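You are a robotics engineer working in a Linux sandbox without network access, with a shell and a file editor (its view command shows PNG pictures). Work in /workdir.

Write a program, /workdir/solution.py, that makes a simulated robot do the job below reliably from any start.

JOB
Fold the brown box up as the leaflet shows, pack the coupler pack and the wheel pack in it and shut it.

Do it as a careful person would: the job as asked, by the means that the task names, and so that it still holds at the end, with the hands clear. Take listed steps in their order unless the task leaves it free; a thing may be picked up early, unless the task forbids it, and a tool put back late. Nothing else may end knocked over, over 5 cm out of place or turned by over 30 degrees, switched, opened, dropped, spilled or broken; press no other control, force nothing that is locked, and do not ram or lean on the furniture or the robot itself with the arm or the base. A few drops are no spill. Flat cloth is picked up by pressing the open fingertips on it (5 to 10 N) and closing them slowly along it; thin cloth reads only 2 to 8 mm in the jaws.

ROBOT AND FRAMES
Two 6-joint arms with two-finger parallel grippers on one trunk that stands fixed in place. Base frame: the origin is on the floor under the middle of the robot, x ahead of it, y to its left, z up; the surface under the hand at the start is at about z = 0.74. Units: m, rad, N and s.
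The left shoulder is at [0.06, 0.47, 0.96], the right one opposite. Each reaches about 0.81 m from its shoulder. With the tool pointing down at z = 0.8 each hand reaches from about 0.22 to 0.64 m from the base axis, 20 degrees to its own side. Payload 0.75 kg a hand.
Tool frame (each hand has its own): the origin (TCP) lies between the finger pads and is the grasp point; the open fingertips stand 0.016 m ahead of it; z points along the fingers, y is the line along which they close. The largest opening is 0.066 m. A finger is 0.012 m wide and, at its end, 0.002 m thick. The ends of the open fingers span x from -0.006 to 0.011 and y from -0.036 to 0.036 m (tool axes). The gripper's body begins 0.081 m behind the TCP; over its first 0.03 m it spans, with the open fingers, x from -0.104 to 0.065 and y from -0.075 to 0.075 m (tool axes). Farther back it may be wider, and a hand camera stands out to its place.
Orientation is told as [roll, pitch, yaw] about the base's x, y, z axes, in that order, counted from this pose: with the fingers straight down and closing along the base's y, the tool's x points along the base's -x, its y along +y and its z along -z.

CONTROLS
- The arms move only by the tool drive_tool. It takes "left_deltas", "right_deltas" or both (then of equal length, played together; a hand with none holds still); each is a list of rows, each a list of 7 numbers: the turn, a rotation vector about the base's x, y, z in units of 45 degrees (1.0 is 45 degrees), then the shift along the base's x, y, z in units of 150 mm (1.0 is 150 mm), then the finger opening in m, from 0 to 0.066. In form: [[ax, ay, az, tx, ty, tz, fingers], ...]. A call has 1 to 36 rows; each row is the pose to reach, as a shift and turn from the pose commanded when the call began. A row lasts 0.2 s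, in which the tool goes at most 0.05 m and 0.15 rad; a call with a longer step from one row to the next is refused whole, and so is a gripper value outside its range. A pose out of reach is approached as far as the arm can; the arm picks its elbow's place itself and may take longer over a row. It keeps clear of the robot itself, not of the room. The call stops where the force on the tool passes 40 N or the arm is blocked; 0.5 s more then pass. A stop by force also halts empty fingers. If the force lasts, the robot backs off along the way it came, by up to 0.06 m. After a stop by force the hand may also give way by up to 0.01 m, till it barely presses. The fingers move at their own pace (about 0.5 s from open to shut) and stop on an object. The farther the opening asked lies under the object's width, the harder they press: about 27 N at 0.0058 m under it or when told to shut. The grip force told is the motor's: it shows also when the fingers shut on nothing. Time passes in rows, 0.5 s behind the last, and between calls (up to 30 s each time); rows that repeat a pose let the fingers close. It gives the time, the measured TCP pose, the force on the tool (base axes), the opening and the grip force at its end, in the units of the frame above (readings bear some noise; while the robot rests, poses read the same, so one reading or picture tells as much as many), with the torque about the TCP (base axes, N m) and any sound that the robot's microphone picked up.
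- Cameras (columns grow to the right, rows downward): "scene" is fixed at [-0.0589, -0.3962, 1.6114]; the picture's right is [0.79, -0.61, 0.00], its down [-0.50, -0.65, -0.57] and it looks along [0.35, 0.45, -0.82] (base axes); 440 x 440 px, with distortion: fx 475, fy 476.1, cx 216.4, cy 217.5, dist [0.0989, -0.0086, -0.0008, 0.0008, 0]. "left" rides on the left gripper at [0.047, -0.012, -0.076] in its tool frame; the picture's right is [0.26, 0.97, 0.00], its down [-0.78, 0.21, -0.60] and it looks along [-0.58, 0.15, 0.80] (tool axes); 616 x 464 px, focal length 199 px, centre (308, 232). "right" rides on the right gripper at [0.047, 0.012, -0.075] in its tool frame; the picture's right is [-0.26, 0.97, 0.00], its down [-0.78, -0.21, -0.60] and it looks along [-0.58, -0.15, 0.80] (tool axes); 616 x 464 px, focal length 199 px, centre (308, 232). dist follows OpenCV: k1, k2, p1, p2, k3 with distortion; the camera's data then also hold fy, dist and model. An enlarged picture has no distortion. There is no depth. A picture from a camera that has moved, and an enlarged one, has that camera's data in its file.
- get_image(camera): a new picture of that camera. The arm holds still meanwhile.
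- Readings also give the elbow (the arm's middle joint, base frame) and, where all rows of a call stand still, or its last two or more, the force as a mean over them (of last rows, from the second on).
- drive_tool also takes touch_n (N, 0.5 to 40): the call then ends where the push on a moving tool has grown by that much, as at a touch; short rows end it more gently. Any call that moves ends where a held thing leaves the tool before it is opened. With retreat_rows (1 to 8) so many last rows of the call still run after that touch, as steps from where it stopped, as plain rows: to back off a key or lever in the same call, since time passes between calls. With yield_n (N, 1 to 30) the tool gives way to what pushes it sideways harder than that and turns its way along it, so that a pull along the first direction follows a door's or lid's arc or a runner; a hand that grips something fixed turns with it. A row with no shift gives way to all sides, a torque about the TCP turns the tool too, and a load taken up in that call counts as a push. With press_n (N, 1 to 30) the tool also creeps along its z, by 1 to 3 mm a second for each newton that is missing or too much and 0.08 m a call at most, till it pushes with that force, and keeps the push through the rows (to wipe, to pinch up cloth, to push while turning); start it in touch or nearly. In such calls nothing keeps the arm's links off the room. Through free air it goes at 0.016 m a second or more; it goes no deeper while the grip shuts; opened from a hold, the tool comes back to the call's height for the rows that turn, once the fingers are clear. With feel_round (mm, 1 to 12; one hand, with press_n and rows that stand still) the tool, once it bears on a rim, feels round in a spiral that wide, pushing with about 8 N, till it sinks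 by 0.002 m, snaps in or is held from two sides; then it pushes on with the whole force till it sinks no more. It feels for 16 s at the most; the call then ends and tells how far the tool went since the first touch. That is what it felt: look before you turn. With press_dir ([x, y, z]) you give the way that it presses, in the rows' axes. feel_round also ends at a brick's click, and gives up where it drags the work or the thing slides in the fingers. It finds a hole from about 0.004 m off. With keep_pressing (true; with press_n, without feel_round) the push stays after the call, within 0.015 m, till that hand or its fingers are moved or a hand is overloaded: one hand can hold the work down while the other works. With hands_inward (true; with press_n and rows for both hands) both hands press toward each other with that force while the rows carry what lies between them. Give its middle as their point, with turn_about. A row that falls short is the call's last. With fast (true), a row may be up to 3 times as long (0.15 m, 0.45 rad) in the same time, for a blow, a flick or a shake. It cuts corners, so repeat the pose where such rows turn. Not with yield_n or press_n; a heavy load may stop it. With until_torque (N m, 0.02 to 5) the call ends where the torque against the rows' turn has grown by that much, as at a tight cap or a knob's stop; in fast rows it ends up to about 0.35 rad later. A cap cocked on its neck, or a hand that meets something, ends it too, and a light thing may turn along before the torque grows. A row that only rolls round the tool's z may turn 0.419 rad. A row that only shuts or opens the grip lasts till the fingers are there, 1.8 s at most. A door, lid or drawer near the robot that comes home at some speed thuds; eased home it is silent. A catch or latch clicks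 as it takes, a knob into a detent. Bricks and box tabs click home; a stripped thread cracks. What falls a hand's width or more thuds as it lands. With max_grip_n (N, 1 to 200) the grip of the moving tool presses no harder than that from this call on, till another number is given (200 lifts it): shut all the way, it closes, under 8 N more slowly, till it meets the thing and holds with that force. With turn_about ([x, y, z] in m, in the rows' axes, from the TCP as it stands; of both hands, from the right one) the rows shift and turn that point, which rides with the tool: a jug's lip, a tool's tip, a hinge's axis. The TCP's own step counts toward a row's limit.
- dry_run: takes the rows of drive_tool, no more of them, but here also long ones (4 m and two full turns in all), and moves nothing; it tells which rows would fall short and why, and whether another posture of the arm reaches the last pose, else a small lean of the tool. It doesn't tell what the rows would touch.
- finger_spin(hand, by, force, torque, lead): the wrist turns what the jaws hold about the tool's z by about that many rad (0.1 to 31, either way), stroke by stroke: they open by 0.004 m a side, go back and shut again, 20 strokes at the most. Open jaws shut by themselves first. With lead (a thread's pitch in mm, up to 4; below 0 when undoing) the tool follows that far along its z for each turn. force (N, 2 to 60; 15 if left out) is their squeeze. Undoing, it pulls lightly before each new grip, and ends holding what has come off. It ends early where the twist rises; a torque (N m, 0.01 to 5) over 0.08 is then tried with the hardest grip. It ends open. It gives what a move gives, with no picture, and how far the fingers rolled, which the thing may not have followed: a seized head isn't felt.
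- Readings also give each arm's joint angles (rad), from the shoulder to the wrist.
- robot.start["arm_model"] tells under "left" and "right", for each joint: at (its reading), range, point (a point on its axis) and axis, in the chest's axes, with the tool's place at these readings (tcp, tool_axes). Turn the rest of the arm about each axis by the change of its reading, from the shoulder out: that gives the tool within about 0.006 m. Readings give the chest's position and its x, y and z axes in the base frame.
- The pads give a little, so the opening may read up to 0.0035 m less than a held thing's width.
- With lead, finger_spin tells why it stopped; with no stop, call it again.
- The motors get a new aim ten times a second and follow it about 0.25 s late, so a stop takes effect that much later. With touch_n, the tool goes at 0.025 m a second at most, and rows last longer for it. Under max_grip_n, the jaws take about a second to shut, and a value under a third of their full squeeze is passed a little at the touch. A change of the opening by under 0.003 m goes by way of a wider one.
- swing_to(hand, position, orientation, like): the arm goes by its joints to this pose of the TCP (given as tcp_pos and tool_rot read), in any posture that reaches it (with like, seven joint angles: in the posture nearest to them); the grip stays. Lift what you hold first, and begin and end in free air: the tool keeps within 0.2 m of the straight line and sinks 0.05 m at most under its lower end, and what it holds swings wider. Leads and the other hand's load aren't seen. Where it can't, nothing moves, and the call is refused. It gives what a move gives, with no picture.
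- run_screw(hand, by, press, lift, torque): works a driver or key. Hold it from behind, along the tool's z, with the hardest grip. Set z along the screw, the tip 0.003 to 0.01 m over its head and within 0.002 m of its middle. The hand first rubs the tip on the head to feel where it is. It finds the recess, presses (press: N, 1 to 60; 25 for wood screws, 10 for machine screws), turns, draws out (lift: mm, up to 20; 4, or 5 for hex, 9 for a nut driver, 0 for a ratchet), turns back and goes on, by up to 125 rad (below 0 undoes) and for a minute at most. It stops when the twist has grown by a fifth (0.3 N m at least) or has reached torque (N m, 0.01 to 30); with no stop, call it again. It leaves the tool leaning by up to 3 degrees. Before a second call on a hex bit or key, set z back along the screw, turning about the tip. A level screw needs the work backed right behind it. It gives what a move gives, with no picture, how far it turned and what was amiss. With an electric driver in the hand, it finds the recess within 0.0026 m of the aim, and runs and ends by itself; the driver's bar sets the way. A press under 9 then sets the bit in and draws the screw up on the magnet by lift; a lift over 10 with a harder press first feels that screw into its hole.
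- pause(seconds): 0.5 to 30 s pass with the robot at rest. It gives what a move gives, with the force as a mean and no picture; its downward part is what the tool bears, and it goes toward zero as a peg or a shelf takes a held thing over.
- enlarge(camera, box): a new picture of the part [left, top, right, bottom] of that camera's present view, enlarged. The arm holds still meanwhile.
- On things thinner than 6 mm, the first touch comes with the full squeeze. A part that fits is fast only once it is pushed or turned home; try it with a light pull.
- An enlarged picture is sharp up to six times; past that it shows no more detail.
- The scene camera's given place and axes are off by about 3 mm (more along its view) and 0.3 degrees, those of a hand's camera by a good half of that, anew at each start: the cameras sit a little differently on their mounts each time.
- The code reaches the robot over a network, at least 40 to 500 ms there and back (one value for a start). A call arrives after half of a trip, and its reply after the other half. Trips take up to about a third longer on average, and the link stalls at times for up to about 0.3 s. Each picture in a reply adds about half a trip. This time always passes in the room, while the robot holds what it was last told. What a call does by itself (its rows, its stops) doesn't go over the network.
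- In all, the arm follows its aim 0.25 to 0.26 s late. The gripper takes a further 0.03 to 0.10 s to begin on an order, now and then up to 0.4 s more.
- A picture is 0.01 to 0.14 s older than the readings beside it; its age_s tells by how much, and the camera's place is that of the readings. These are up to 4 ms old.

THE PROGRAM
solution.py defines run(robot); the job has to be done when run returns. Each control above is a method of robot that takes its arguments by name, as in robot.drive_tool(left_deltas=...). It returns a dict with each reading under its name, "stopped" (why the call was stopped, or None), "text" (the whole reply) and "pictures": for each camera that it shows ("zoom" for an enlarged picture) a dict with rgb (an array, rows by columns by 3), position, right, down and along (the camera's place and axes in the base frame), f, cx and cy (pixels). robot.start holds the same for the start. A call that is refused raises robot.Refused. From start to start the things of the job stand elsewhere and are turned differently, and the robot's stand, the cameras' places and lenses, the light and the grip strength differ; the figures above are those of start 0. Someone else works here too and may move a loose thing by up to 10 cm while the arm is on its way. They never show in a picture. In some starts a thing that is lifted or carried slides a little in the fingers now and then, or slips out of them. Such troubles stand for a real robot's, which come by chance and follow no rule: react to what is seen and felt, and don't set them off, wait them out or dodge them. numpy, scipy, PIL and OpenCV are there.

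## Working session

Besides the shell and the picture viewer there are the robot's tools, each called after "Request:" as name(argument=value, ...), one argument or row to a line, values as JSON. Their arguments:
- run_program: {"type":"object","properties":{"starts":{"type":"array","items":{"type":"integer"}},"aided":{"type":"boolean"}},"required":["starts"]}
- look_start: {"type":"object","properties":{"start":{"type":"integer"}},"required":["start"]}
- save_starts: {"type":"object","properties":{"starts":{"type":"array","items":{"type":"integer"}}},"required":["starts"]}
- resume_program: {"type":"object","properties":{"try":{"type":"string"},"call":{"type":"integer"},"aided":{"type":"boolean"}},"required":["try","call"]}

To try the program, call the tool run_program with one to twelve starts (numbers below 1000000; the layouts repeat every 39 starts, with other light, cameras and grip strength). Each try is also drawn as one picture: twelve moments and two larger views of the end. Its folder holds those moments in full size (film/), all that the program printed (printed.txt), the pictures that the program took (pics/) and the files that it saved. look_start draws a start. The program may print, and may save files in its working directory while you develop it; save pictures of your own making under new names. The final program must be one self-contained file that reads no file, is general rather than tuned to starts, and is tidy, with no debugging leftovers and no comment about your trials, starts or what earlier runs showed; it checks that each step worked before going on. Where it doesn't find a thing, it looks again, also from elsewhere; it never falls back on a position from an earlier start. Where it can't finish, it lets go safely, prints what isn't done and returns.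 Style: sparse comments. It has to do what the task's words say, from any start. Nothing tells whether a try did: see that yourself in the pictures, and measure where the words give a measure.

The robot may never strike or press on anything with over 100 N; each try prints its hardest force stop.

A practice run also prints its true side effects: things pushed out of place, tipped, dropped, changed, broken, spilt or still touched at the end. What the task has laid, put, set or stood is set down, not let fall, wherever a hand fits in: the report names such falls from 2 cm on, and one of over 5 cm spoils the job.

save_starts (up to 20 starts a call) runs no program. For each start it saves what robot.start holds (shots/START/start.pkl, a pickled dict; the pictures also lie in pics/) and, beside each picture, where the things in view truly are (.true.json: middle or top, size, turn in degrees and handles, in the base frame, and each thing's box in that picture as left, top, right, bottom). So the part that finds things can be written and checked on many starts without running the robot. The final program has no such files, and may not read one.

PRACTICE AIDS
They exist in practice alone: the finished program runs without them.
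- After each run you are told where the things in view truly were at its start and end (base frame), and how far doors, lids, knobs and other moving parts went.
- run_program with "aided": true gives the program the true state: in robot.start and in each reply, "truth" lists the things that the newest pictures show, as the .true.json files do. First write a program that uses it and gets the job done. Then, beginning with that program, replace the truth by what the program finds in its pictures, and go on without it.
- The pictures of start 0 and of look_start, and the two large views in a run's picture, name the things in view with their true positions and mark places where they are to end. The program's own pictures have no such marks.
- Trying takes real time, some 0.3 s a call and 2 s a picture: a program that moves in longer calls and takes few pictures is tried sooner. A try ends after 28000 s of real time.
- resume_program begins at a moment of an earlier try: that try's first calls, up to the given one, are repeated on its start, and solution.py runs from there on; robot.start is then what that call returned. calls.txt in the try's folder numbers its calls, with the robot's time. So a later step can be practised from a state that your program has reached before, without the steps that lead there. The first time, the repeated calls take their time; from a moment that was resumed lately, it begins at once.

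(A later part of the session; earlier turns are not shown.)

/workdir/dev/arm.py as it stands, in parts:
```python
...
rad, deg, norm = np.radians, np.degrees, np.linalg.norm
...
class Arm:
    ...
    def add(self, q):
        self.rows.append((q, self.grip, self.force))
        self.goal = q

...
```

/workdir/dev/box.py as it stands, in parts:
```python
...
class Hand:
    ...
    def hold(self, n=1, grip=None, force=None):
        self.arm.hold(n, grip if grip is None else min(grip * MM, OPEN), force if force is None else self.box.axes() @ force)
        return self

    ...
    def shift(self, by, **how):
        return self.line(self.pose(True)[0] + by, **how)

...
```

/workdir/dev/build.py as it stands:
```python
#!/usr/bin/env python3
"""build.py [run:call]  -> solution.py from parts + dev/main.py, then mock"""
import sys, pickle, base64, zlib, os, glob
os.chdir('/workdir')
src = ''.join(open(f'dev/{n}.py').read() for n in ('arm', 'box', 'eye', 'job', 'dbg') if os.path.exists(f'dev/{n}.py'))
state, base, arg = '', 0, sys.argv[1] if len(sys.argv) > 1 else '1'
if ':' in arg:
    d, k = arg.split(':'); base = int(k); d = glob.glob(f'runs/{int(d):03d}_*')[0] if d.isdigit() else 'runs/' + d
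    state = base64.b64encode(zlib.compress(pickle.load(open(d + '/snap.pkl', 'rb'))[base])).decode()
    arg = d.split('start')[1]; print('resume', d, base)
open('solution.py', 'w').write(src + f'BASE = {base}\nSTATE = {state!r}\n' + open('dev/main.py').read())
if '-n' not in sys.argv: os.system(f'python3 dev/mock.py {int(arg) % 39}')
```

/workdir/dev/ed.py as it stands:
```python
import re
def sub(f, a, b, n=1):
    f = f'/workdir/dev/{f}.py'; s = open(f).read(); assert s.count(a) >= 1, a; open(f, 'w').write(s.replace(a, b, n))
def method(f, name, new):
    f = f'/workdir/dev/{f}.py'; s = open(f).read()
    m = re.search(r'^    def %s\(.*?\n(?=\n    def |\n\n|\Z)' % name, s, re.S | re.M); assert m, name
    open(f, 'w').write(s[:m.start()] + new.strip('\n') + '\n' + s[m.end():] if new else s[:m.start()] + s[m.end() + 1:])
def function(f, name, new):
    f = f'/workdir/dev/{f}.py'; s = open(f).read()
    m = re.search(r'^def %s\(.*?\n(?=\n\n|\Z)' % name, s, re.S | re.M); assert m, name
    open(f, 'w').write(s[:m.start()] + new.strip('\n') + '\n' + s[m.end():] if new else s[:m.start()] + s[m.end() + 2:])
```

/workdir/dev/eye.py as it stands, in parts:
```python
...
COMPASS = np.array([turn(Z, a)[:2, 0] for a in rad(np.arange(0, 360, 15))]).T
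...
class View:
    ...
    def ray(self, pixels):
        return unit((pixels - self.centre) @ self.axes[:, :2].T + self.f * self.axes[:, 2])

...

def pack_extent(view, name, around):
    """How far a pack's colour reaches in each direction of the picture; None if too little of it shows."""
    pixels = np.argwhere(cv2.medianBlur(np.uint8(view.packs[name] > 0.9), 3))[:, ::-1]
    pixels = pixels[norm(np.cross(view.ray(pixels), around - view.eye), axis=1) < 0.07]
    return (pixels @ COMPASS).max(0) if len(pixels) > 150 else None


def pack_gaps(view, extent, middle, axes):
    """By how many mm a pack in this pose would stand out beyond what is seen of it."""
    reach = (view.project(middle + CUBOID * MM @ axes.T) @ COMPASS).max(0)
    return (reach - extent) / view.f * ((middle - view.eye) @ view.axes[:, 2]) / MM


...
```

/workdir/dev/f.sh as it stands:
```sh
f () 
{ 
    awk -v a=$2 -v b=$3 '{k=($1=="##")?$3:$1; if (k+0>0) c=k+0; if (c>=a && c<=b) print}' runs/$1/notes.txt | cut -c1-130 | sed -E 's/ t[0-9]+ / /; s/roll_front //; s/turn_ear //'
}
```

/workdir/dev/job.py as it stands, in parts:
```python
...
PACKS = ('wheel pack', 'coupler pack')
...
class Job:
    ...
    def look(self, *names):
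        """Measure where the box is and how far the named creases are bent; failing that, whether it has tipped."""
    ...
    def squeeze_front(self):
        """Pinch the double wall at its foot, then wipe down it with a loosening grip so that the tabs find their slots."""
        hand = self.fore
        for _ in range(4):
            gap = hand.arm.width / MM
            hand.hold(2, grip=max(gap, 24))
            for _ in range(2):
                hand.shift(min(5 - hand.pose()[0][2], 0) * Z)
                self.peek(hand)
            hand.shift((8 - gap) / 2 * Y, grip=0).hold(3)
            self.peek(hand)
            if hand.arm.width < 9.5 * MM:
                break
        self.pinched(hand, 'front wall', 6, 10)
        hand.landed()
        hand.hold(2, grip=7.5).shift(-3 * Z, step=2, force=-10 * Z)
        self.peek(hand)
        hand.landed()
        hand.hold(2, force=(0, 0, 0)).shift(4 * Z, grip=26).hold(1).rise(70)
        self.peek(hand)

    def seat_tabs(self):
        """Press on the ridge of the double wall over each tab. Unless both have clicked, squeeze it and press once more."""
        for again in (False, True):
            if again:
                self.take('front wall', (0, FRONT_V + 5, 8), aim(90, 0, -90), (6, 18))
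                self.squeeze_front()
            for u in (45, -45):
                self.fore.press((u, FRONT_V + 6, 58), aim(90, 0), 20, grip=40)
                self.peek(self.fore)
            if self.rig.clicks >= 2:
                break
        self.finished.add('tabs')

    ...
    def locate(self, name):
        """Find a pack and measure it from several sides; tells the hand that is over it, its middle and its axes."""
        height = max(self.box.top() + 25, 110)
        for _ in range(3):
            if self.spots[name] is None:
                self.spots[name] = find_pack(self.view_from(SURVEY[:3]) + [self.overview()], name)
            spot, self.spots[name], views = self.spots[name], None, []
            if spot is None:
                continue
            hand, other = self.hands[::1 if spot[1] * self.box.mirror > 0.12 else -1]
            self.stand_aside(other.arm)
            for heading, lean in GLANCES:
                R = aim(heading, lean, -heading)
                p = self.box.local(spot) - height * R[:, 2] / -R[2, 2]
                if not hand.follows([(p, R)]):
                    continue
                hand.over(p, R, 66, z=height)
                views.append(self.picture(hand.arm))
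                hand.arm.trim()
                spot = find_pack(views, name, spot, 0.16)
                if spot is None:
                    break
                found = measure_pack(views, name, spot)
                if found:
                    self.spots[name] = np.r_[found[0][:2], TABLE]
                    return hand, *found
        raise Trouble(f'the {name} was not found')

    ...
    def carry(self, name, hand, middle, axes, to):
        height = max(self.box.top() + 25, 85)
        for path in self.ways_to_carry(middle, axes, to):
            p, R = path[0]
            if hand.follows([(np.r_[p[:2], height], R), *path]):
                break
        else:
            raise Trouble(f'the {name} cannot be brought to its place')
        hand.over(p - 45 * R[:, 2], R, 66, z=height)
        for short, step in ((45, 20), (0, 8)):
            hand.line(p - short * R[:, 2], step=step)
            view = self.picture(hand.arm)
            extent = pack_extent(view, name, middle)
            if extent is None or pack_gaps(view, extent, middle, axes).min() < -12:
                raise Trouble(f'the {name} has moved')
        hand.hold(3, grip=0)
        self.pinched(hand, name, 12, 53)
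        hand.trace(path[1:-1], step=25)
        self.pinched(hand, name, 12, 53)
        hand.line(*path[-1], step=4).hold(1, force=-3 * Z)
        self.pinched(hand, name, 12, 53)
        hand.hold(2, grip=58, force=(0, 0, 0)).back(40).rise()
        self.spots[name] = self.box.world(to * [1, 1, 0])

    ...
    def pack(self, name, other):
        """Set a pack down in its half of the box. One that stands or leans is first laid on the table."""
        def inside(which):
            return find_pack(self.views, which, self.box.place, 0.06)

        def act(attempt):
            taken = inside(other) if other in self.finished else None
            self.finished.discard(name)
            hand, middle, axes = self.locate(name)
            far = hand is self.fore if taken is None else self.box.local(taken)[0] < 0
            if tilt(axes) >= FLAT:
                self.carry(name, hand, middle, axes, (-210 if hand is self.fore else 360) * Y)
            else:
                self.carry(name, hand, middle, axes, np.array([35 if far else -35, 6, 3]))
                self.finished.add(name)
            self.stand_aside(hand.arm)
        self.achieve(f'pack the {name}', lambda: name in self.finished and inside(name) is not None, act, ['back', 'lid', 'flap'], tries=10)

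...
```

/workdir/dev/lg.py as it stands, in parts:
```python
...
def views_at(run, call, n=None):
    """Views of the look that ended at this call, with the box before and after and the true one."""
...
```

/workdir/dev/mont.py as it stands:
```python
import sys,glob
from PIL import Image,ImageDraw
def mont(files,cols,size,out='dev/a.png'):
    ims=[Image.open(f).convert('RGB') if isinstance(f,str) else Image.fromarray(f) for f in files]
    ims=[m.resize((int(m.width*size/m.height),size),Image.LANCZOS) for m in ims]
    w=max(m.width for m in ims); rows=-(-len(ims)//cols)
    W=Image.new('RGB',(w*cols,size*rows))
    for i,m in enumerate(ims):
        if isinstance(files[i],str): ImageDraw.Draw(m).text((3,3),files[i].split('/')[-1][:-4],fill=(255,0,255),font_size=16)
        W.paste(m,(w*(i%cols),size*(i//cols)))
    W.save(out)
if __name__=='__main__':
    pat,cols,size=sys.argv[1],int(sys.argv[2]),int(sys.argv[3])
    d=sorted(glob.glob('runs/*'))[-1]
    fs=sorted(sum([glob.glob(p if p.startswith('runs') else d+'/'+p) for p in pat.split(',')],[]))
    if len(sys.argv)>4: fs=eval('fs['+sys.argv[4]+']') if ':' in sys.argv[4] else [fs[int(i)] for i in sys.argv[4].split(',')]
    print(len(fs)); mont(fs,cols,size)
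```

```bash
cd /workdir && cat > dev/p.sh <<'P'
for d in "$@"; do echo "-- $d"; awk '/SLIP/{on=1} on' runs/$d/notes.txt | grep -E '^(==|!!)' | sed -E 's/While trying to (pack )?the [a-z]* pack: (the [a-z]* pack )?//; s/Traceback.*\|//; s/\.( |\])/\1/g; s/ +/ /g' | grep -v 'test slip' | uniq -c | cut -c7-110 | awk '{k=$0; gsub(/[-0-9 ]/,"",k); if (k==p2 && n++>3) {p2=p1; p1=k; next}; if (k!=p2) n=0; p2=p1; p1=k; print}'; done
P
sh dev/p.sh 060_start42{1,2,3,4,5,6}; python3 dev/s.py 60 | grep -E '^060' | sed 's/ flap.*//' | cut -c1-200
```

```text
-- 060_start421
1 == SLIP at -69
1 == 264 w [ 35 -153 8] yaw 87 tilt 0 true [ 35 -155 8] yaw 88 tilt 180
1 !! has moved.
1 == 277 w [ 125 -121 8] yaw 87 tilt 1 true [ 126 -124 8] yaw 87 tilt 180
1 == 294 c [-38 357 9] yaw 75 tilt 1 true [-40 359 8] yaw 75 tilt 0
1 == SLIP at 100
1 == lost c true [-32 105 29] yaw 81 tilt 24
1 !! was not found.
1 == lost c true [-32 105 29] yaw 81 tilt 24
1 !! was not found.
1 == lost c true [-32 105 29] yaw 81 tilt 24
1 !! was not found.
1 !! Trouble('could not pack the coupler pack')
-- 060_start422
1 == SLIP at -45
1 == 300 w [37 22 10] yaw 89 tilt 2 true [35 20 11] yaw 88 tilt 180
1 !! has moved.
1 == 313 w [37 22 10] yaw 89 tilt 1 true [35 20 11] yaw 88 tilt 180
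1 !! has moved.
1 == 326 w [37 22 10] yaw 89 tilt 1 true [35 20 11] yaw 88 tilt 180
1 !! has moved.
1 !! Trouble('could not pack the wheel pack')
-- 060_start423
1 == SLIP at -95
1 == 264 w [ 34 -107 8] yaw 89 tilt 0 true [ 34 -110 8] yaw 89 tilt 0
1 == SLIP at -20
1 == 281 w [ 35 -14 8] yaw 89 tilt 0 true [ 34 -17 11] yaw 89 tilt 0
1 == 299 c [-72 348 8] yaw 92 tilt 0 true [-73 349 8] yaw 91 tilt 0
1 == SLIP at 66
1 == 329 c [ 9 47 24] yaw 72 tilt 33 true [ 7 41 29] yaw 75 tilt 143
1 == 346 c [ 4 -216 8] yaw 93 tilt 0 true [ 4 -218 8] yaw 93 tilt 180
-- 060_start424
1 == SLIP at -58
1 == 259 w [ 36 -64 57] yaw 87 tilt 9 true [ 34 -68 63] yaw 87 tilt 1
1 == 276 c [ 89 363 8] yaw 87 tilt 0 true [ 90 362 8] yaw 87 tilt 0
1 == SLIP at 35
1 == 306 c [-21 49 25] yaw 71 tilt 49 true [-22 46 30] yaw 72 tilt 44
1 !! cannot be brought to its place.
1 == 317 c [-22 49 25] yaw 71 tilt 50 true [-22 46 30] yaw 72 tilt 44
1 !! cannot be brought to its place.
1 == 328 c [-22 49 25] yaw 71 tilt 50 true [-22 46 30] yaw 72 tilt 44
1 !! cannot be brought to its place.
1 !! Trouble('could not pack the coupler pack')
-- 060_start425
1 == SLIP at -80
1 !! has moved.
1 == 250 w [ 56 -327 9] yaw 106 tilt 1 true [ 54 -331 8] yaw 106 tilt 0
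1 == 268 c [ 45 358 8] yaw 158 tilt 0 true [ 43 359 8] yaw 158 tilt 0
1 == SLIP at 130
1 == lost c true [-34 127 34] yaw 90 tilt 20
1 !! was not found.
1 == lost c true [-34 127 34] yaw 90 tilt 20
1 !! was not found.
1 == lost c true [-34 127 34] yaw 90 tilt 20
1 !! was not found.
1 !! Trouble('could not pack the coupler pack')
-- 060_start426
1 == SLIP at -35
1 == 269 w [ 35 -27 33] yaw 89 tilt 46 true [ 33 -29 34] yaw 91 tilt 42
1 == 286 w [ -1 -213 8] yaw 93 tilt 0 true [ -3 -216 8] yaw 93 tilt 0
1 == 304 c [221 390 8] yaw 121 tilt 0 true [220 393 8] yaw 121 tilt 0
1 == SLIP at 80
1 == 335 c [ 3 65 24] yaw 57 tilt 20 true [ 1 63 28] yaw 57 tilt 156
1 == 352 c [ 1 -215 8] yaw 91 tilt 0 true [ 0 -217 8] yaw 91 tilt 180
060_start421 FAILED qmin 0.87 survey@18 carry@35 slidex2@45 sidex2@65 slide@70 sidex2@92 earx2@112 centre@119 earx2@139 rock@148 front@176 tabs@183 back@194 wingx2@217
060_start422 FAILED qmin 0.87 survey@18 carry@35 slide@40 side@48 slide@53 side@65 slide@70 sidex4@108 earx2@128 centre@135 earx2@155 rock@164 front@196 tabs@219 back@230 wingx2@253
060_start423 DONE qmin 0.82 survey@18 carry@35 slide@40 side@50 slide@55 side@67 slide@72 sidex2@94 earx2@114 centre@121 earx2@141 rock@150 front@176 tabs@183 back@194 wingx2@217
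060_start424 FAILED qmin 0.81 survey@18 carry@35 slide@40 sidex2@60 slide@65 sidex2@87 earx2@107 centre@114 earx2@134 rock@143 front@170 tabs@177 back@188 wingx2@211
060_start425 FAILED qmin 0.82 survey@18 slidex2@28 sidex2@48 slide@53 sidex2@75 earx2@95 centre@102 earx2@122 rock@131 front@163 tabs@186 back@197 wingx2@220
060_start426 DONE qmin 0.84 survey@18 carry@35 slidex2@45 side@55 slide@60 side@72 slide@77 sidex2@99 earx2@119 centre@126 earx2@146 rock@155 front@181 tabs@188 back@199 wingx2@222
```

```bash
cd /workdir/dev && . ./f.sh; (cd ..; f 060_start422 300 306; f 060_start422 186 219 | cut -c1-100;  f 060_start425 155 186 | cut -c1-100) | sed -E 's/ l: e [^r]*r:/ r:/'; cat > t8.py <<'P'
from lg import *
ims=[]
for run,call,name in (('060_start422',302,'wheel pack'),('060_start422',304,'wheel pack'),('060_start424',306,'coupler pack')):
    v,=views_at(run,call,1); im=v.rgb.copy(); m=cv2.medianBlur(np.uint8(v.packs[name]>0.9),3); cv2.drawContours(im,cv2.findContours(m,0,1)[0],-1,(255,255,0),1); ims.append(im)
mont(ims,3,320,'a.png')
P
python3 t8.py
```

```text
  300 pic r 358 -9 -2.4 
== 300 w [37. 22. 10.] yaw 89 tilt 2 true [35. 20. 11.] yaw 88 tilt 180
301 carry r: e 2,0,1 F 4,3,2 w65.9/0
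  302 pic r 358 -9 -2.4 
!! While trying to pack the wheel pack: the wheel pack has moved.
303 let_go r: e -0,0,-2 F 0,1,3 w65.9/0
304 let_go r: e 1,-1,2 F 9,12,-1 w65.9/0
186 squeeze_front r: e -1,3,5 F 3,6,-5 w24.4/1
  187 pic r 361 -15 -3.7 
188 squeeze_front r: e -1,2,6 F 7,11,-0 w8.5/20
  189 pic r 361 -16 -3.6 front=90 top=71 inner=109
190 squeeze_front r: e -1,-1,2 F -4,-4,9 w9.2/6
  191 pic r 360 -16 -4.0 top=73 inner=107
192 squeeze_front r: e 2,-0,6 F -0,-2,-5 w26.3/0
  193 pic r 360 -16 -3.8 top=70 inner=108
## look 196 at 370 -17 -3.9 err 10.5 -1.6 0.1 q0.93/2 ffe=95(90) nfe=109(90) front=93 top=47(70) inn
197 seat_tabs r: e -1,-2,-3 F 6,5,24 w40.0/0
  198 pic r 359 -15 -4.0 
199 seat_tabs r: e -2,-2,-2 F 4,3,22 w40.0/0
  200 pic r 358 -17 -4.2 
201 take r: e 2,0,5 F 2,2,2 w35.9/0
202 take r: e 2,0,3 F 4,5,8 w8.5/21
203 squeeze_front r: e 1,0,5 F 1,2,3 w24.4/0
  204 pic r 357 -16 -4.1 
205 squeeze_front r: e 1,-1,4 F -0,-1,4 w24.4/0
  206 pic r 357 -16 -4.1 
207 squeeze_front r: e 1,-1,3 F -3,-4,2 w8.1/21
  208 pic r 357 -16 -4.1 inner=110
209 squeeze_front r: e 1,-1,2 F -2,-0,14 w9.2/4
  210 pic r 357 -17 -4.0 top=78 inner=102
211 squeeze_front r: e 2,0,5 F 1,-0,-5 w26.3/0
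  212 pic r 357 -17 -4.0 inner=101
213 seat_tabs r: e -0,-3,-5 F 5,5,20 w40.0/0 ** heard: click, click
  214 pic r 357 -17 -3.9 top=89 inner=90
215 seat_tabs r: e -2,-3,-5 F 5,6,22 w40.0/0
  216 pic r 357 -17 -4.1 
## look 219 at 366 -20 -4.0 err 10.1 -1.2 0.2 q0.92/2 top=53(90) inner=135(89)
155 squeeze_front r: e -1,2,4 F 9,13,-0 w8.4/24
  156 pic r 370 -11 -5.2 top=71 inner=109
157 squeeze_front r: e 0,-1,3 F 3,5,12 w9.2/6
  158 pic r 370 -11 -5.4 top=72 inner=108
159 squeeze_front r: e 2,-1,5 F -3,-2,-5 w26.2/0
  160 pic r 370 -11 -5.4 top=70
## look 163 at 371 -12 -5.5 err 1.6 -2.4 -0.1 q0.96/2 ffe=91 nfe=102(90) front=93 top=47(70) inner=1
164 seat_tabs r: e -1,-1,-3 F -1,-1,22 w40.0/0
  165 pic r 369 -10 -5.4 
166 seat_tabs r: e -0,-2,-2 F 5,6,22 w40.0/0
  167 pic r 368 -12 -5.7 
168 take r: e 3,-0,3 F 1,2,3 w35.9/0
169 take r: e 2,-0,2 F 1,1,6 w8.4/24
170 squeeze_front r: e 2,0,4 F 2,2,3 w24.3/0
  171 pic r 367 -10 -5.2 top=76 inner=103
172 squeeze_front r: e 1,-1,2 F 0,0,4 w24.3/0
  173 pic r 367 -10 -5.2 
174 squeeze_front r: e 1,-1,2 F 0,0,4 w8.4/24
  175 pic r 367 -10 -5.1 
176 squeeze_front r: e 0,-0,3 F -1,2,14 w8.9/7
  177 pic r 367 -10 -5.1 top=79 inner=101
178 squeeze_front r: e 2,-0,4 F -3,-2,-6 w25.9/0
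  179 pic r 367 -8 -5.2 inner=100
180 seat_tabs r: e 1,-3,-4 F 1,1,21 w40.0/0 ** heard: click, click
  181 pic r 367 -8 -5.2 top=88 inner=91
182 seat_tabs r: e 0,-2,-4 F 6,7,22 w40.0/0
  183 pic r 366 -10 -5.2 front=90
## look 186 at 367 -14 -5.2 err 1.9 -2.5 -0.1 q0.94/2 top=50(90) inner=138(90)
```

View /workdir/dev/a.png

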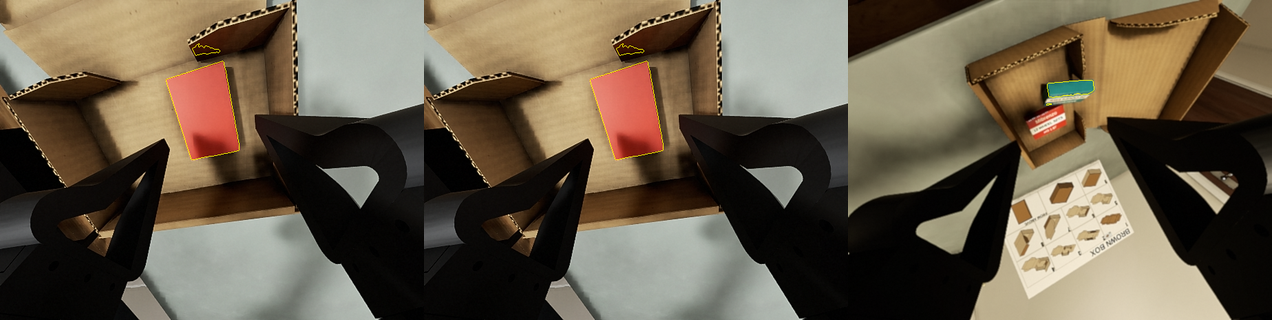

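```bash
cd /workdir/dev && PYTHONPATH=.:$PYTHONPATH python3 - <<'P'
from ed import *
function('eye', 'pack_extent', '''
def pack_extent(view, name, around):
    """How far the main patches of a pack's colour reach in each direction of the picture; None if too little shows."""
    patches = cv2.connectedComponents(cv2.medianBlur(np.uint8(view.packs[name] > 0.9), 3))[1]
    pixels, patch = np.argwhere(patches)[:, ::-1], patches[patches > 0]
    near = norm(np.cross(view.ray(pixels), around - view.eye), axis=1) < 0.07
    if near.sum() > 150:
        size = np.bincount(patch, near)
        return (pixels[near & (size[patch] > 0.2 * size.max())] @ COMPASS).max(0)
''')
sub('job', "pack_gaps(view, extent, middle, axes).min() < -12", "np.percentile(pack_gaps(view, extent, middle, axes), 25) < -8")
sub('job', "self.box.mirror > 0.12 else", "self.box.mirror > 0 else")
sub('job', "shift(-3 * Z, step=2, force=-10 * Z)", "shift(-3 * Z, step=2, force=-13 * Z).hold(2)")
sub('job', """Unless both have clicked, squeeze it and press once more.\"\"\"
        for again in (False, True):""", """Until both have clicked, squeeze it and press again.\"\"\"
        for again in range(3):""")
sub('job', """            else:
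                self.carry(name, hand, middle, axes, np.array([35 if far else -35, 6, 3]))
                self.finished.add(name)
""", """            else:
                if attempt < 7 or inside(name) is None:
                    self.carry(name, hand, middle, axes, np.array([35 if far else -35, 6, 3]))
                self.finished.add(name)
""")
P
cat > main.py <<'P'
PEEK = True
def main(job):
    job.look()
    for names in (PACKS[::job.box.mirror], PACKS[::-job.box.mirror]): job.pack(*names)
P
cd ..; for s in 421 422 424 425; do awk '/SLIP/{n++; on=1} on&&/^## look/{print FILENAME, $3; on=0}' runs/060_start$s/notes.txt | tail -1; done
```

```text
runs/060_start421/notes.txt 305
runs/060_start422/notes.txt 281
runs/060_start424/notes.txt 287
runs/060_start425/notes.txt 279
```

```bash
cd /workdir && python3 dev/build.py 060_start421:305 -n
```

```text
resume runs/060_start421 305
```

Request:
resume_program(
  try="060_start421",
  call=305,
  aided=true,
)

```text
start 421: the program ran to its end; ended at 939 s after 51 calls; force stops 0; side effects: none; picture: runs/061_start421/film.png
truly, at the start (base frame, m): brown box middle [0.416, -0.182, 0.741], turned -15.0 degrees; coupler pack middle [0.339, 0.307, 0.748], turned -158.0 degrees; brown box inside top [0.416, -0.18, 0.743], turned -15.0 degrees; wheel pack middle [0.291, -0.415, 0.748], turned 173.0 degrees; brown box inner wall middle [0.377, -0.329, 0.741], turned to -0.0 degrees (shut 90.0, open 0.0); brown box wall top middle [0.384, -0.301, 0.741], turned to -0.0 degrees (shut 90.0, open 0.0); brown box front wall middle [0.391, -0.273, 0.741], turned to -0.0 degrees (shut 90.0, open 0.0); brown box right front ear middle [0.509, -0.305, 0.741], turned to -0.0 degrees (shut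 90.0, open 0.0); brown box left front ear middle [0.273, -0.243, 0.741], turned to -0.0 degrees (shut 90.0, open 0.0); brown box right side middle [0.534, -0.213, 0.741], turned to 0.0 degrees (shut 90.0, open 0.0); brown box left lid wing middle [0.356, 0.028, 0.741], turned to 0.0 degrees (shut 90.0, open 0.0); brown box left back ear middle [0.322, -0.06, 0.741], turned to 0.0 degrees (shut 90.0, open 0.0); brown box left side middle [0.297, -0.151, 0.741], turned to 0.0 degrees (shut 90.0, open 0.0); brown box lid middle [0.462, -0.004, 0.741], turned to -0.0 degrees (shut 90.0, open 0.0); brown box back wall middle [0.44, -0.09, 0.741], turned to -0.0 degrees (shut 90.0, open 0.0); brown box right back ear middle [0.557, -0.122, 0.741], turned to 0.0 degrees (shut 90.0, open 0.0)
truly, at the end (base frame, m): brown box middle [0.363, -0.005, 0.741], turned -2.0 degrees; coupler pack middle [0.327, 0.003, 0.751], turned -92.0 degrees; brown box inside top [0.363, -0.004, 0.743], turned -2.0 degrees; wheel pack middle [0.397, -0.001, 0.751], turned -92.0 degrees; brown box lid flap middle [0.371, 0.225, 0.839], turned to 67.8 degrees (shut 90.0, open 0.0); brown box left lid wing middle [0.277, 0.166, 0.809], turned to 90.9 degrees (shut 90.0, open 0.0); brown box lid middle [0.369, 0.168, 0.791], turned to -0.5 degrees (shut 90.0, open 0.0); brown box wall top middle [0.36, -0.071, 0.793], turned to 89.4 degrees (shut 90.0, open 0.0); brown box right lid wing middle [0.461, 0.159, 0.809], turned to 89.0 degrees (shut 90.0, open 0.0); brown box front wall middle [0.36, -0.075, 0.767], turned to 89.4 degrees (shut 90.0, open 0.0); brown box inner wall middle [0.36, -0.067, 0.767], turned to 89.8 degrees (shut 90.0, open 0.0); brown box left side middle [0.266, -0.002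, 0.767], turned to 90.1 degrees (shut 90.0, open 0.0); brown box right side middle [0.459, -0.009, 0.767], turned to 90.1 degrees (shut 90.0, open 0.0); brown box back wall middle [0.366, 0.087, 0.753], turned to 25.7 degrees (shut 90.0, open 0.0); brown box left back ear middle [0.297, 0.064, 0.767], turned to 88.4 degrees (shut 90.0, open 0.0); brown box right back ear middle [0.433, 0.059, 0.767], turned to 87.1 degrees (shut 90.0, open 0.0)
truly, parts that move: brown box inner wall turns from 90 (shut) to 0 (open) degrees: -0 at the start, -0 to 109.6 on the way, 89.8 at the end; brown box wall top turns from 90 (shut) to 0 (open) degrees: -0 at the start, -0.1 to 97.4 on the way, 89.4 at the end; brown box front wall turns from 90 (shut) to 0 (open) degrees: -0 at the start, -2.9 to 90.6 on the way, 89.4 at the end; brown box right front ear turns from 90 (shut) to 0 (open) degrees: -0 at the start, -71.8 to 142.2 on the way, 89.6 at the end; brown box left front ear turns from 90 (shut) to 0 (open) degrees: -0 at the start, -69.8 to 142.8 on the way, 89.6 at the end; brown box right side turns from 90 (shut) to 0 (open) degrees: 0 at the start, 0 to 158.9 on the way, 90.1 at the end; brown box left lid wing turns from 90 (shut) to 0 (open) degrees: 0 at the start, 0 to 153.4 on the way, 90.9 at the end; brown box left back ear turns from 90 (shut) to 0 (open) degrees: 0 at the start, -69.7 to 149.3 on the way, 88.4 at the end
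```

```bash
cd /workdir && grep -E '^(==|!!|##)' runs/061_start421/notes.txt | cut -c1-110 | sed -E 's/ t[0-9]+ / /; s/While trying to //' | head -14; python3 dev/build.py 060_start424:287 -n
```

```text
## look 308 at 369 -12 -2.6 err 5.3 -5.5 -0.6 q0.90/2 fs=91 ns=90 ffe=95(90) nfe=107(90) fbe=82(87) nbe=9
== 327 c [-33. 103.  27.] yaw 82 tilt 31 true [-32. 105.  29.] yaw 81 tilt 24
## look 339 at 368 -10 -2.6 err 5.2 -5.0 -0.6 q0.91/2
== 345 c [  1. 364.   8.] yaw 87 tilt 0 true [ -1. 365.   8.] yaw 87 tilt 0
## look 356 at 368 -10 -2.7 err 5.3 -5.2 -0.5 q0.90/2
## DONE
resume runs/060_start424 287
```

Request:
resume_program(
  try="060_start424",
  call=287,
  aided=true,
)

```text
start 424: the program ran to its end; ended at 1190 s after 214 calls; force stops 0; side effects: coupler pack was dropped, not set down; coupler pack was let fall 5 cm into its place; picture: runs/062_start424/film.png
truly, at the start (base frame, m): brown box middle [0.386, -0.103, 0.741], turned -3.0 degrees; coupler pack middle [0.477, 0.303, 0.748], turned -16.0 degrees; brown box inside top [0.386, -0.102, 0.743], turned -3.0 degrees; wheel pack middle [0.624, -0.408, 0.748], turned 154.0 degrees; brown box lid middle [0.394, 0.081, 0.741], turned to -0.0 degrees (shut 90.0, open 0.0); brown box left lid wing middle [0.283, 0.089, 0.741], turned to 0.0 degrees (shut 90.0, open 0.0); brown box back wall middle [0.39, -0.009, 0.741], turned to -0.0 degrees (shut 90.0, open 0.0); brown box lid flap middle [0.398, 0.166, 0.741], turned to 0.0 degrees (shut 90.0, open 0.0); brown box left back ear middle [0.268, -0.003, 0.741], turned to 0.0 degrees (shut 90.0, open 0.0); brown box right lid wing middle [0.505, 0.079, 0.741], turned to 0.0 degrees (shut 90.0, open 0.0); brown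 box right back ear middle [0.512, -0.015, 0.741], turned to 0.0 degrees (shut 90.0, open 0.0); brown box left side middle [0.263, -0.098, 0.741], turned to 0.0 degrees (shut 90.0, open 0.0); brown box front wall middle [0.381, -0.198, 0.741], turned to -0.0 degrees (shut 90.0, open 0.0); brown box left front ear middle [0.259, -0.192, 0.741], turned to -0.0 degrees (shut 90.0, open 0.0); brown box wall top middle [0.38, -0.227, 0.741], turned to -0.0 degrees (shut 90.0, open 0.0); brown box right front ear middle [0.503, -0.204, 0.741], turned to -0.0 degrees (shut 90.0, open 0.0)
truly, at the end (base frame, m): brown box middle [0.377, -0.009, 0.741], turned -2.0 degrees; coupler pack middle [0.356, 0.038, 0.77], turned -108.0 degrees; brown box inside top [0.377, -0.008, 0.743], turned -2.0 degrees; wheel pack middle [0.403, -0.008, 0.751], turned 88.0 degrees; brown box lid flap middle [0.384, 0.211, 0.854], turned to 67.9 degrees (shut 90.0, open 0.0); brown box left lid wing middle [0.29, 0.155, 0.818], turned to 91.1 degrees (shut 90.0, open 0.0); brown box lid middle [0.382, 0.159, 0.8], turned to -0.3 degrees (shut 90.0, open 0.0); brown box wall top middle [0.375, -0.075, 0.793], turned to 89.5 degrees (shut 90.0, open 0.0); brown box right lid wing middle [0.474, 0.149, 0.818], turned to 90.1 degrees (shut 90.0, open 0.0); brown box front wall middle [0.374, -0.079, 0.767], turned to 89.4 degrees (shut 90.0, open 0.0); brown box inner wall middle [0.375, -0.071, 0.767], turned to 89.7 degrees (shut 90.0, open 0.0); brown box left side middle [0.28, -0.006, 0.767], turned to 90.0 degrees (shut 90.0, open 0.0); brown box back wall middle [0.38, 0.082, 0.755], turned to 30.8 degrees (shut 90.0, open 0.0); brown box right side middle [0.473, -0.012, 0.767], turned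 to 90.1 degrees (shut 90.0, open 0.0); brown box left back ear middle [0.311, 0.061, 0.767], turned to 85.2 degrees (shut 90.0, open 0.0); brown box right back ear middle [0.447, 0.055, 0.767], turned to 87.9 degrees (shut 90.0, open 0.0)
truly, parts that move: brown box lid turns from 90 (shut) to 0 (open) degrees: -0 at the start, -5.7 to 6.4 on the way, -0.3 at the end; brown box left lid wing turns from 90 (shut) to 0 (open) degrees: 0 at the start, 0 to 153.7 on the way, 91.1 at the end; brown box back wall turns from 90 (shut) to 0 (open) degrees: -0 at the start, -3.1 to 86.1 on the way, 30.8 at the end; brown box lid flap turns from 90 (shut) to 0 (open) degrees: 0 at the start, -26.6 to 118.7 on the way, 67.9 at the end; brown box left back ear turns from 90 (shut) to 0 (open) degrees: 0 at the start, -61.3 to 149.8 on the way, 85.2 at the end; brown box right lid wing turns from 90 (shut) to 0 (open) degrees: 0 at the start, 0 to 152.1 on the way, 90.1 at the end; brown box right back ear turns from 90 (shut) to 0 (open) degrees: 0 at the start, -72.7 to 149.5 on the way, 87.9 at the end; brown box left side turns from 90 (shut) to 0 (open) degrees: 0 at the start, 0 to 155.6 on the way, 90 at the end
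```

```bash
cd /workdir && grep -E '^(==|!!|##)' runs/062_start424/notes.txt | cut -c1-110 | sed -E 's/ t[0-9]+ / /; s/While trying to //' | head -14
```

```text
## look 290 at 372 -12 -2.1 err -4.3 -2.6 -0.2 q0.87/2 fs=91 ns=91 ffe=97(90) nfe=111(90) fbe=93(88) nbe=
== 328 c [-38.  51.  58.] yaw 97 tilt 74 true [-22.  46.  30.] yaw 72 tilt 44
!! pack the coupler pack: the coupler pack has moved.
## look 335 at 372 -12 -2.1 err -4.1 -2.7 -0.2 q0.86/2
== 341 c [-28.  48.  26.] yaw 72 tilt 68 true [-22.  46.  30.] yaw 72 tilt 44
!! pack the coupler pack: the coupler pack cannot be brought to its place.
## look 346 at 373 -12 -2.1 err -4.1 -2.8 -0.2 q0.86/2
== 352 c [-39.  52.  59.] yaw 98 tilt 74 true [-22.  46.  30.] yaw 72 tilt 44
!! pack the coupler pack: the coupler pack has moved.
## look 359 at 372 -12 -2.1 err -4.1 -2.8 -0.2 q0.85/2
== 365 c [-28.  48.  26.] yaw 72 tilt 67 true [-22.  46.  30.] yaw 72 tilt 44
!! pack the coupler pack: the coupler pack cannot be brought to its place.
## look 370 at 372 -12 -2.1 err -4.1 -2.7 -0.2 q0.88/2
== 395 c [-28.  48.  26.] yaw 72 tilt 68 true [-22.  46.  30.] yaw 72 tilt 44
```

```bash
cd /workdir && ls dev && wc -l dev/*.py && cat dev/build.py && cat dev/main0.py
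```

```text
a.png
arm.py
b.png
bak1
box.py
build.py
cal.pkl
cal.py
cal2.py
cal3.py
dbg.py
ed.py
eye.py
f.sh
fing.py
fr.py
geo.py
job.py
kin.py
leaf.pkl
lg.py
lib0.py
main.py
main0.py
mock.py
mockall.sh
mont.py
n.sh
old
ov.py
ov0.png
ov12.png
ov24.png
ov36.png
p.sh
s.py
sides.py
t1.py
t2.py
t3.py
t4.py
t5.py
t6.py
t7.py
t8.py
top.py
v.sh
w.sh
x0.py
   238 dev/arm.py
   152 dev/box.py
    12 dev/build.py
    63 dev/cal.py
    32 dev/cal2.py
    35 dev/cal3.py
   139 dev/dbg.py
    11 dev/ed.py
   325 dev/eye.py
    21 dev/fing.py
    13 dev/fr.py
    30 dev/geo.py
   642 dev/job.py
    46 dev/kin.py
    38 dev/lg.py
    82 dev/lib0.py
     4 dev/main.py
     3 dev/main0.py
    84 dev/mock.py
    17 dev/mont.py
    14 dev/ov.py
    18 dev/s.py
    10 dev/sides.py
    32 dev/t1.py
    23 dev/t2.py
    14 dev/t3.py
    12 dev/t4.py
     8 dev/t5.py
     8 dev/t6.py
    21 dev/t7.py
     5 dev/t8.py
    25 dev/top.py
    31 dev/x0.py
  2208 total
#!/usr/bin/env python3
"""build.py [run:call]  -> solution.py from parts + dev/main.py, then mock"""
import sys, pickle, base64, zlib, os, glob
os.chdir('/workdir')
src = ''.join(open(f'dev/{n}.py').read() for n in ('arm', 'box', 'eye', 'job', 'dbg') if os.path.exists(f'dev/{n}.py'))
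state, base, arg = '', 0, sys.argv[1] if len(sys.argv) > 1 else '1'
if ':' in arg:
    d, k = arg.split(':'); base = int(k); d = glob.glob(f'runs/{int(d):03d}_*')[0] if d.isdigit() else 'runs/' + d
    state = base64.b64encode(zlib.compress(pickle.load(open(d + '/snap.pkl', 'rb'))[base])).decode()
    arg = d.split('start')[1]; print('resume', d, base)
open('solution.py', 'w').write(src + f'BASE = {base}\nSTATE = {state!r}\n' + open('dev/main.py').read())
if '-n' not in sys.argv: os.system(f'python3 dev/mock.py {int(arg) % 39}')
PEEK = True
def main(job):
    job.work()
```

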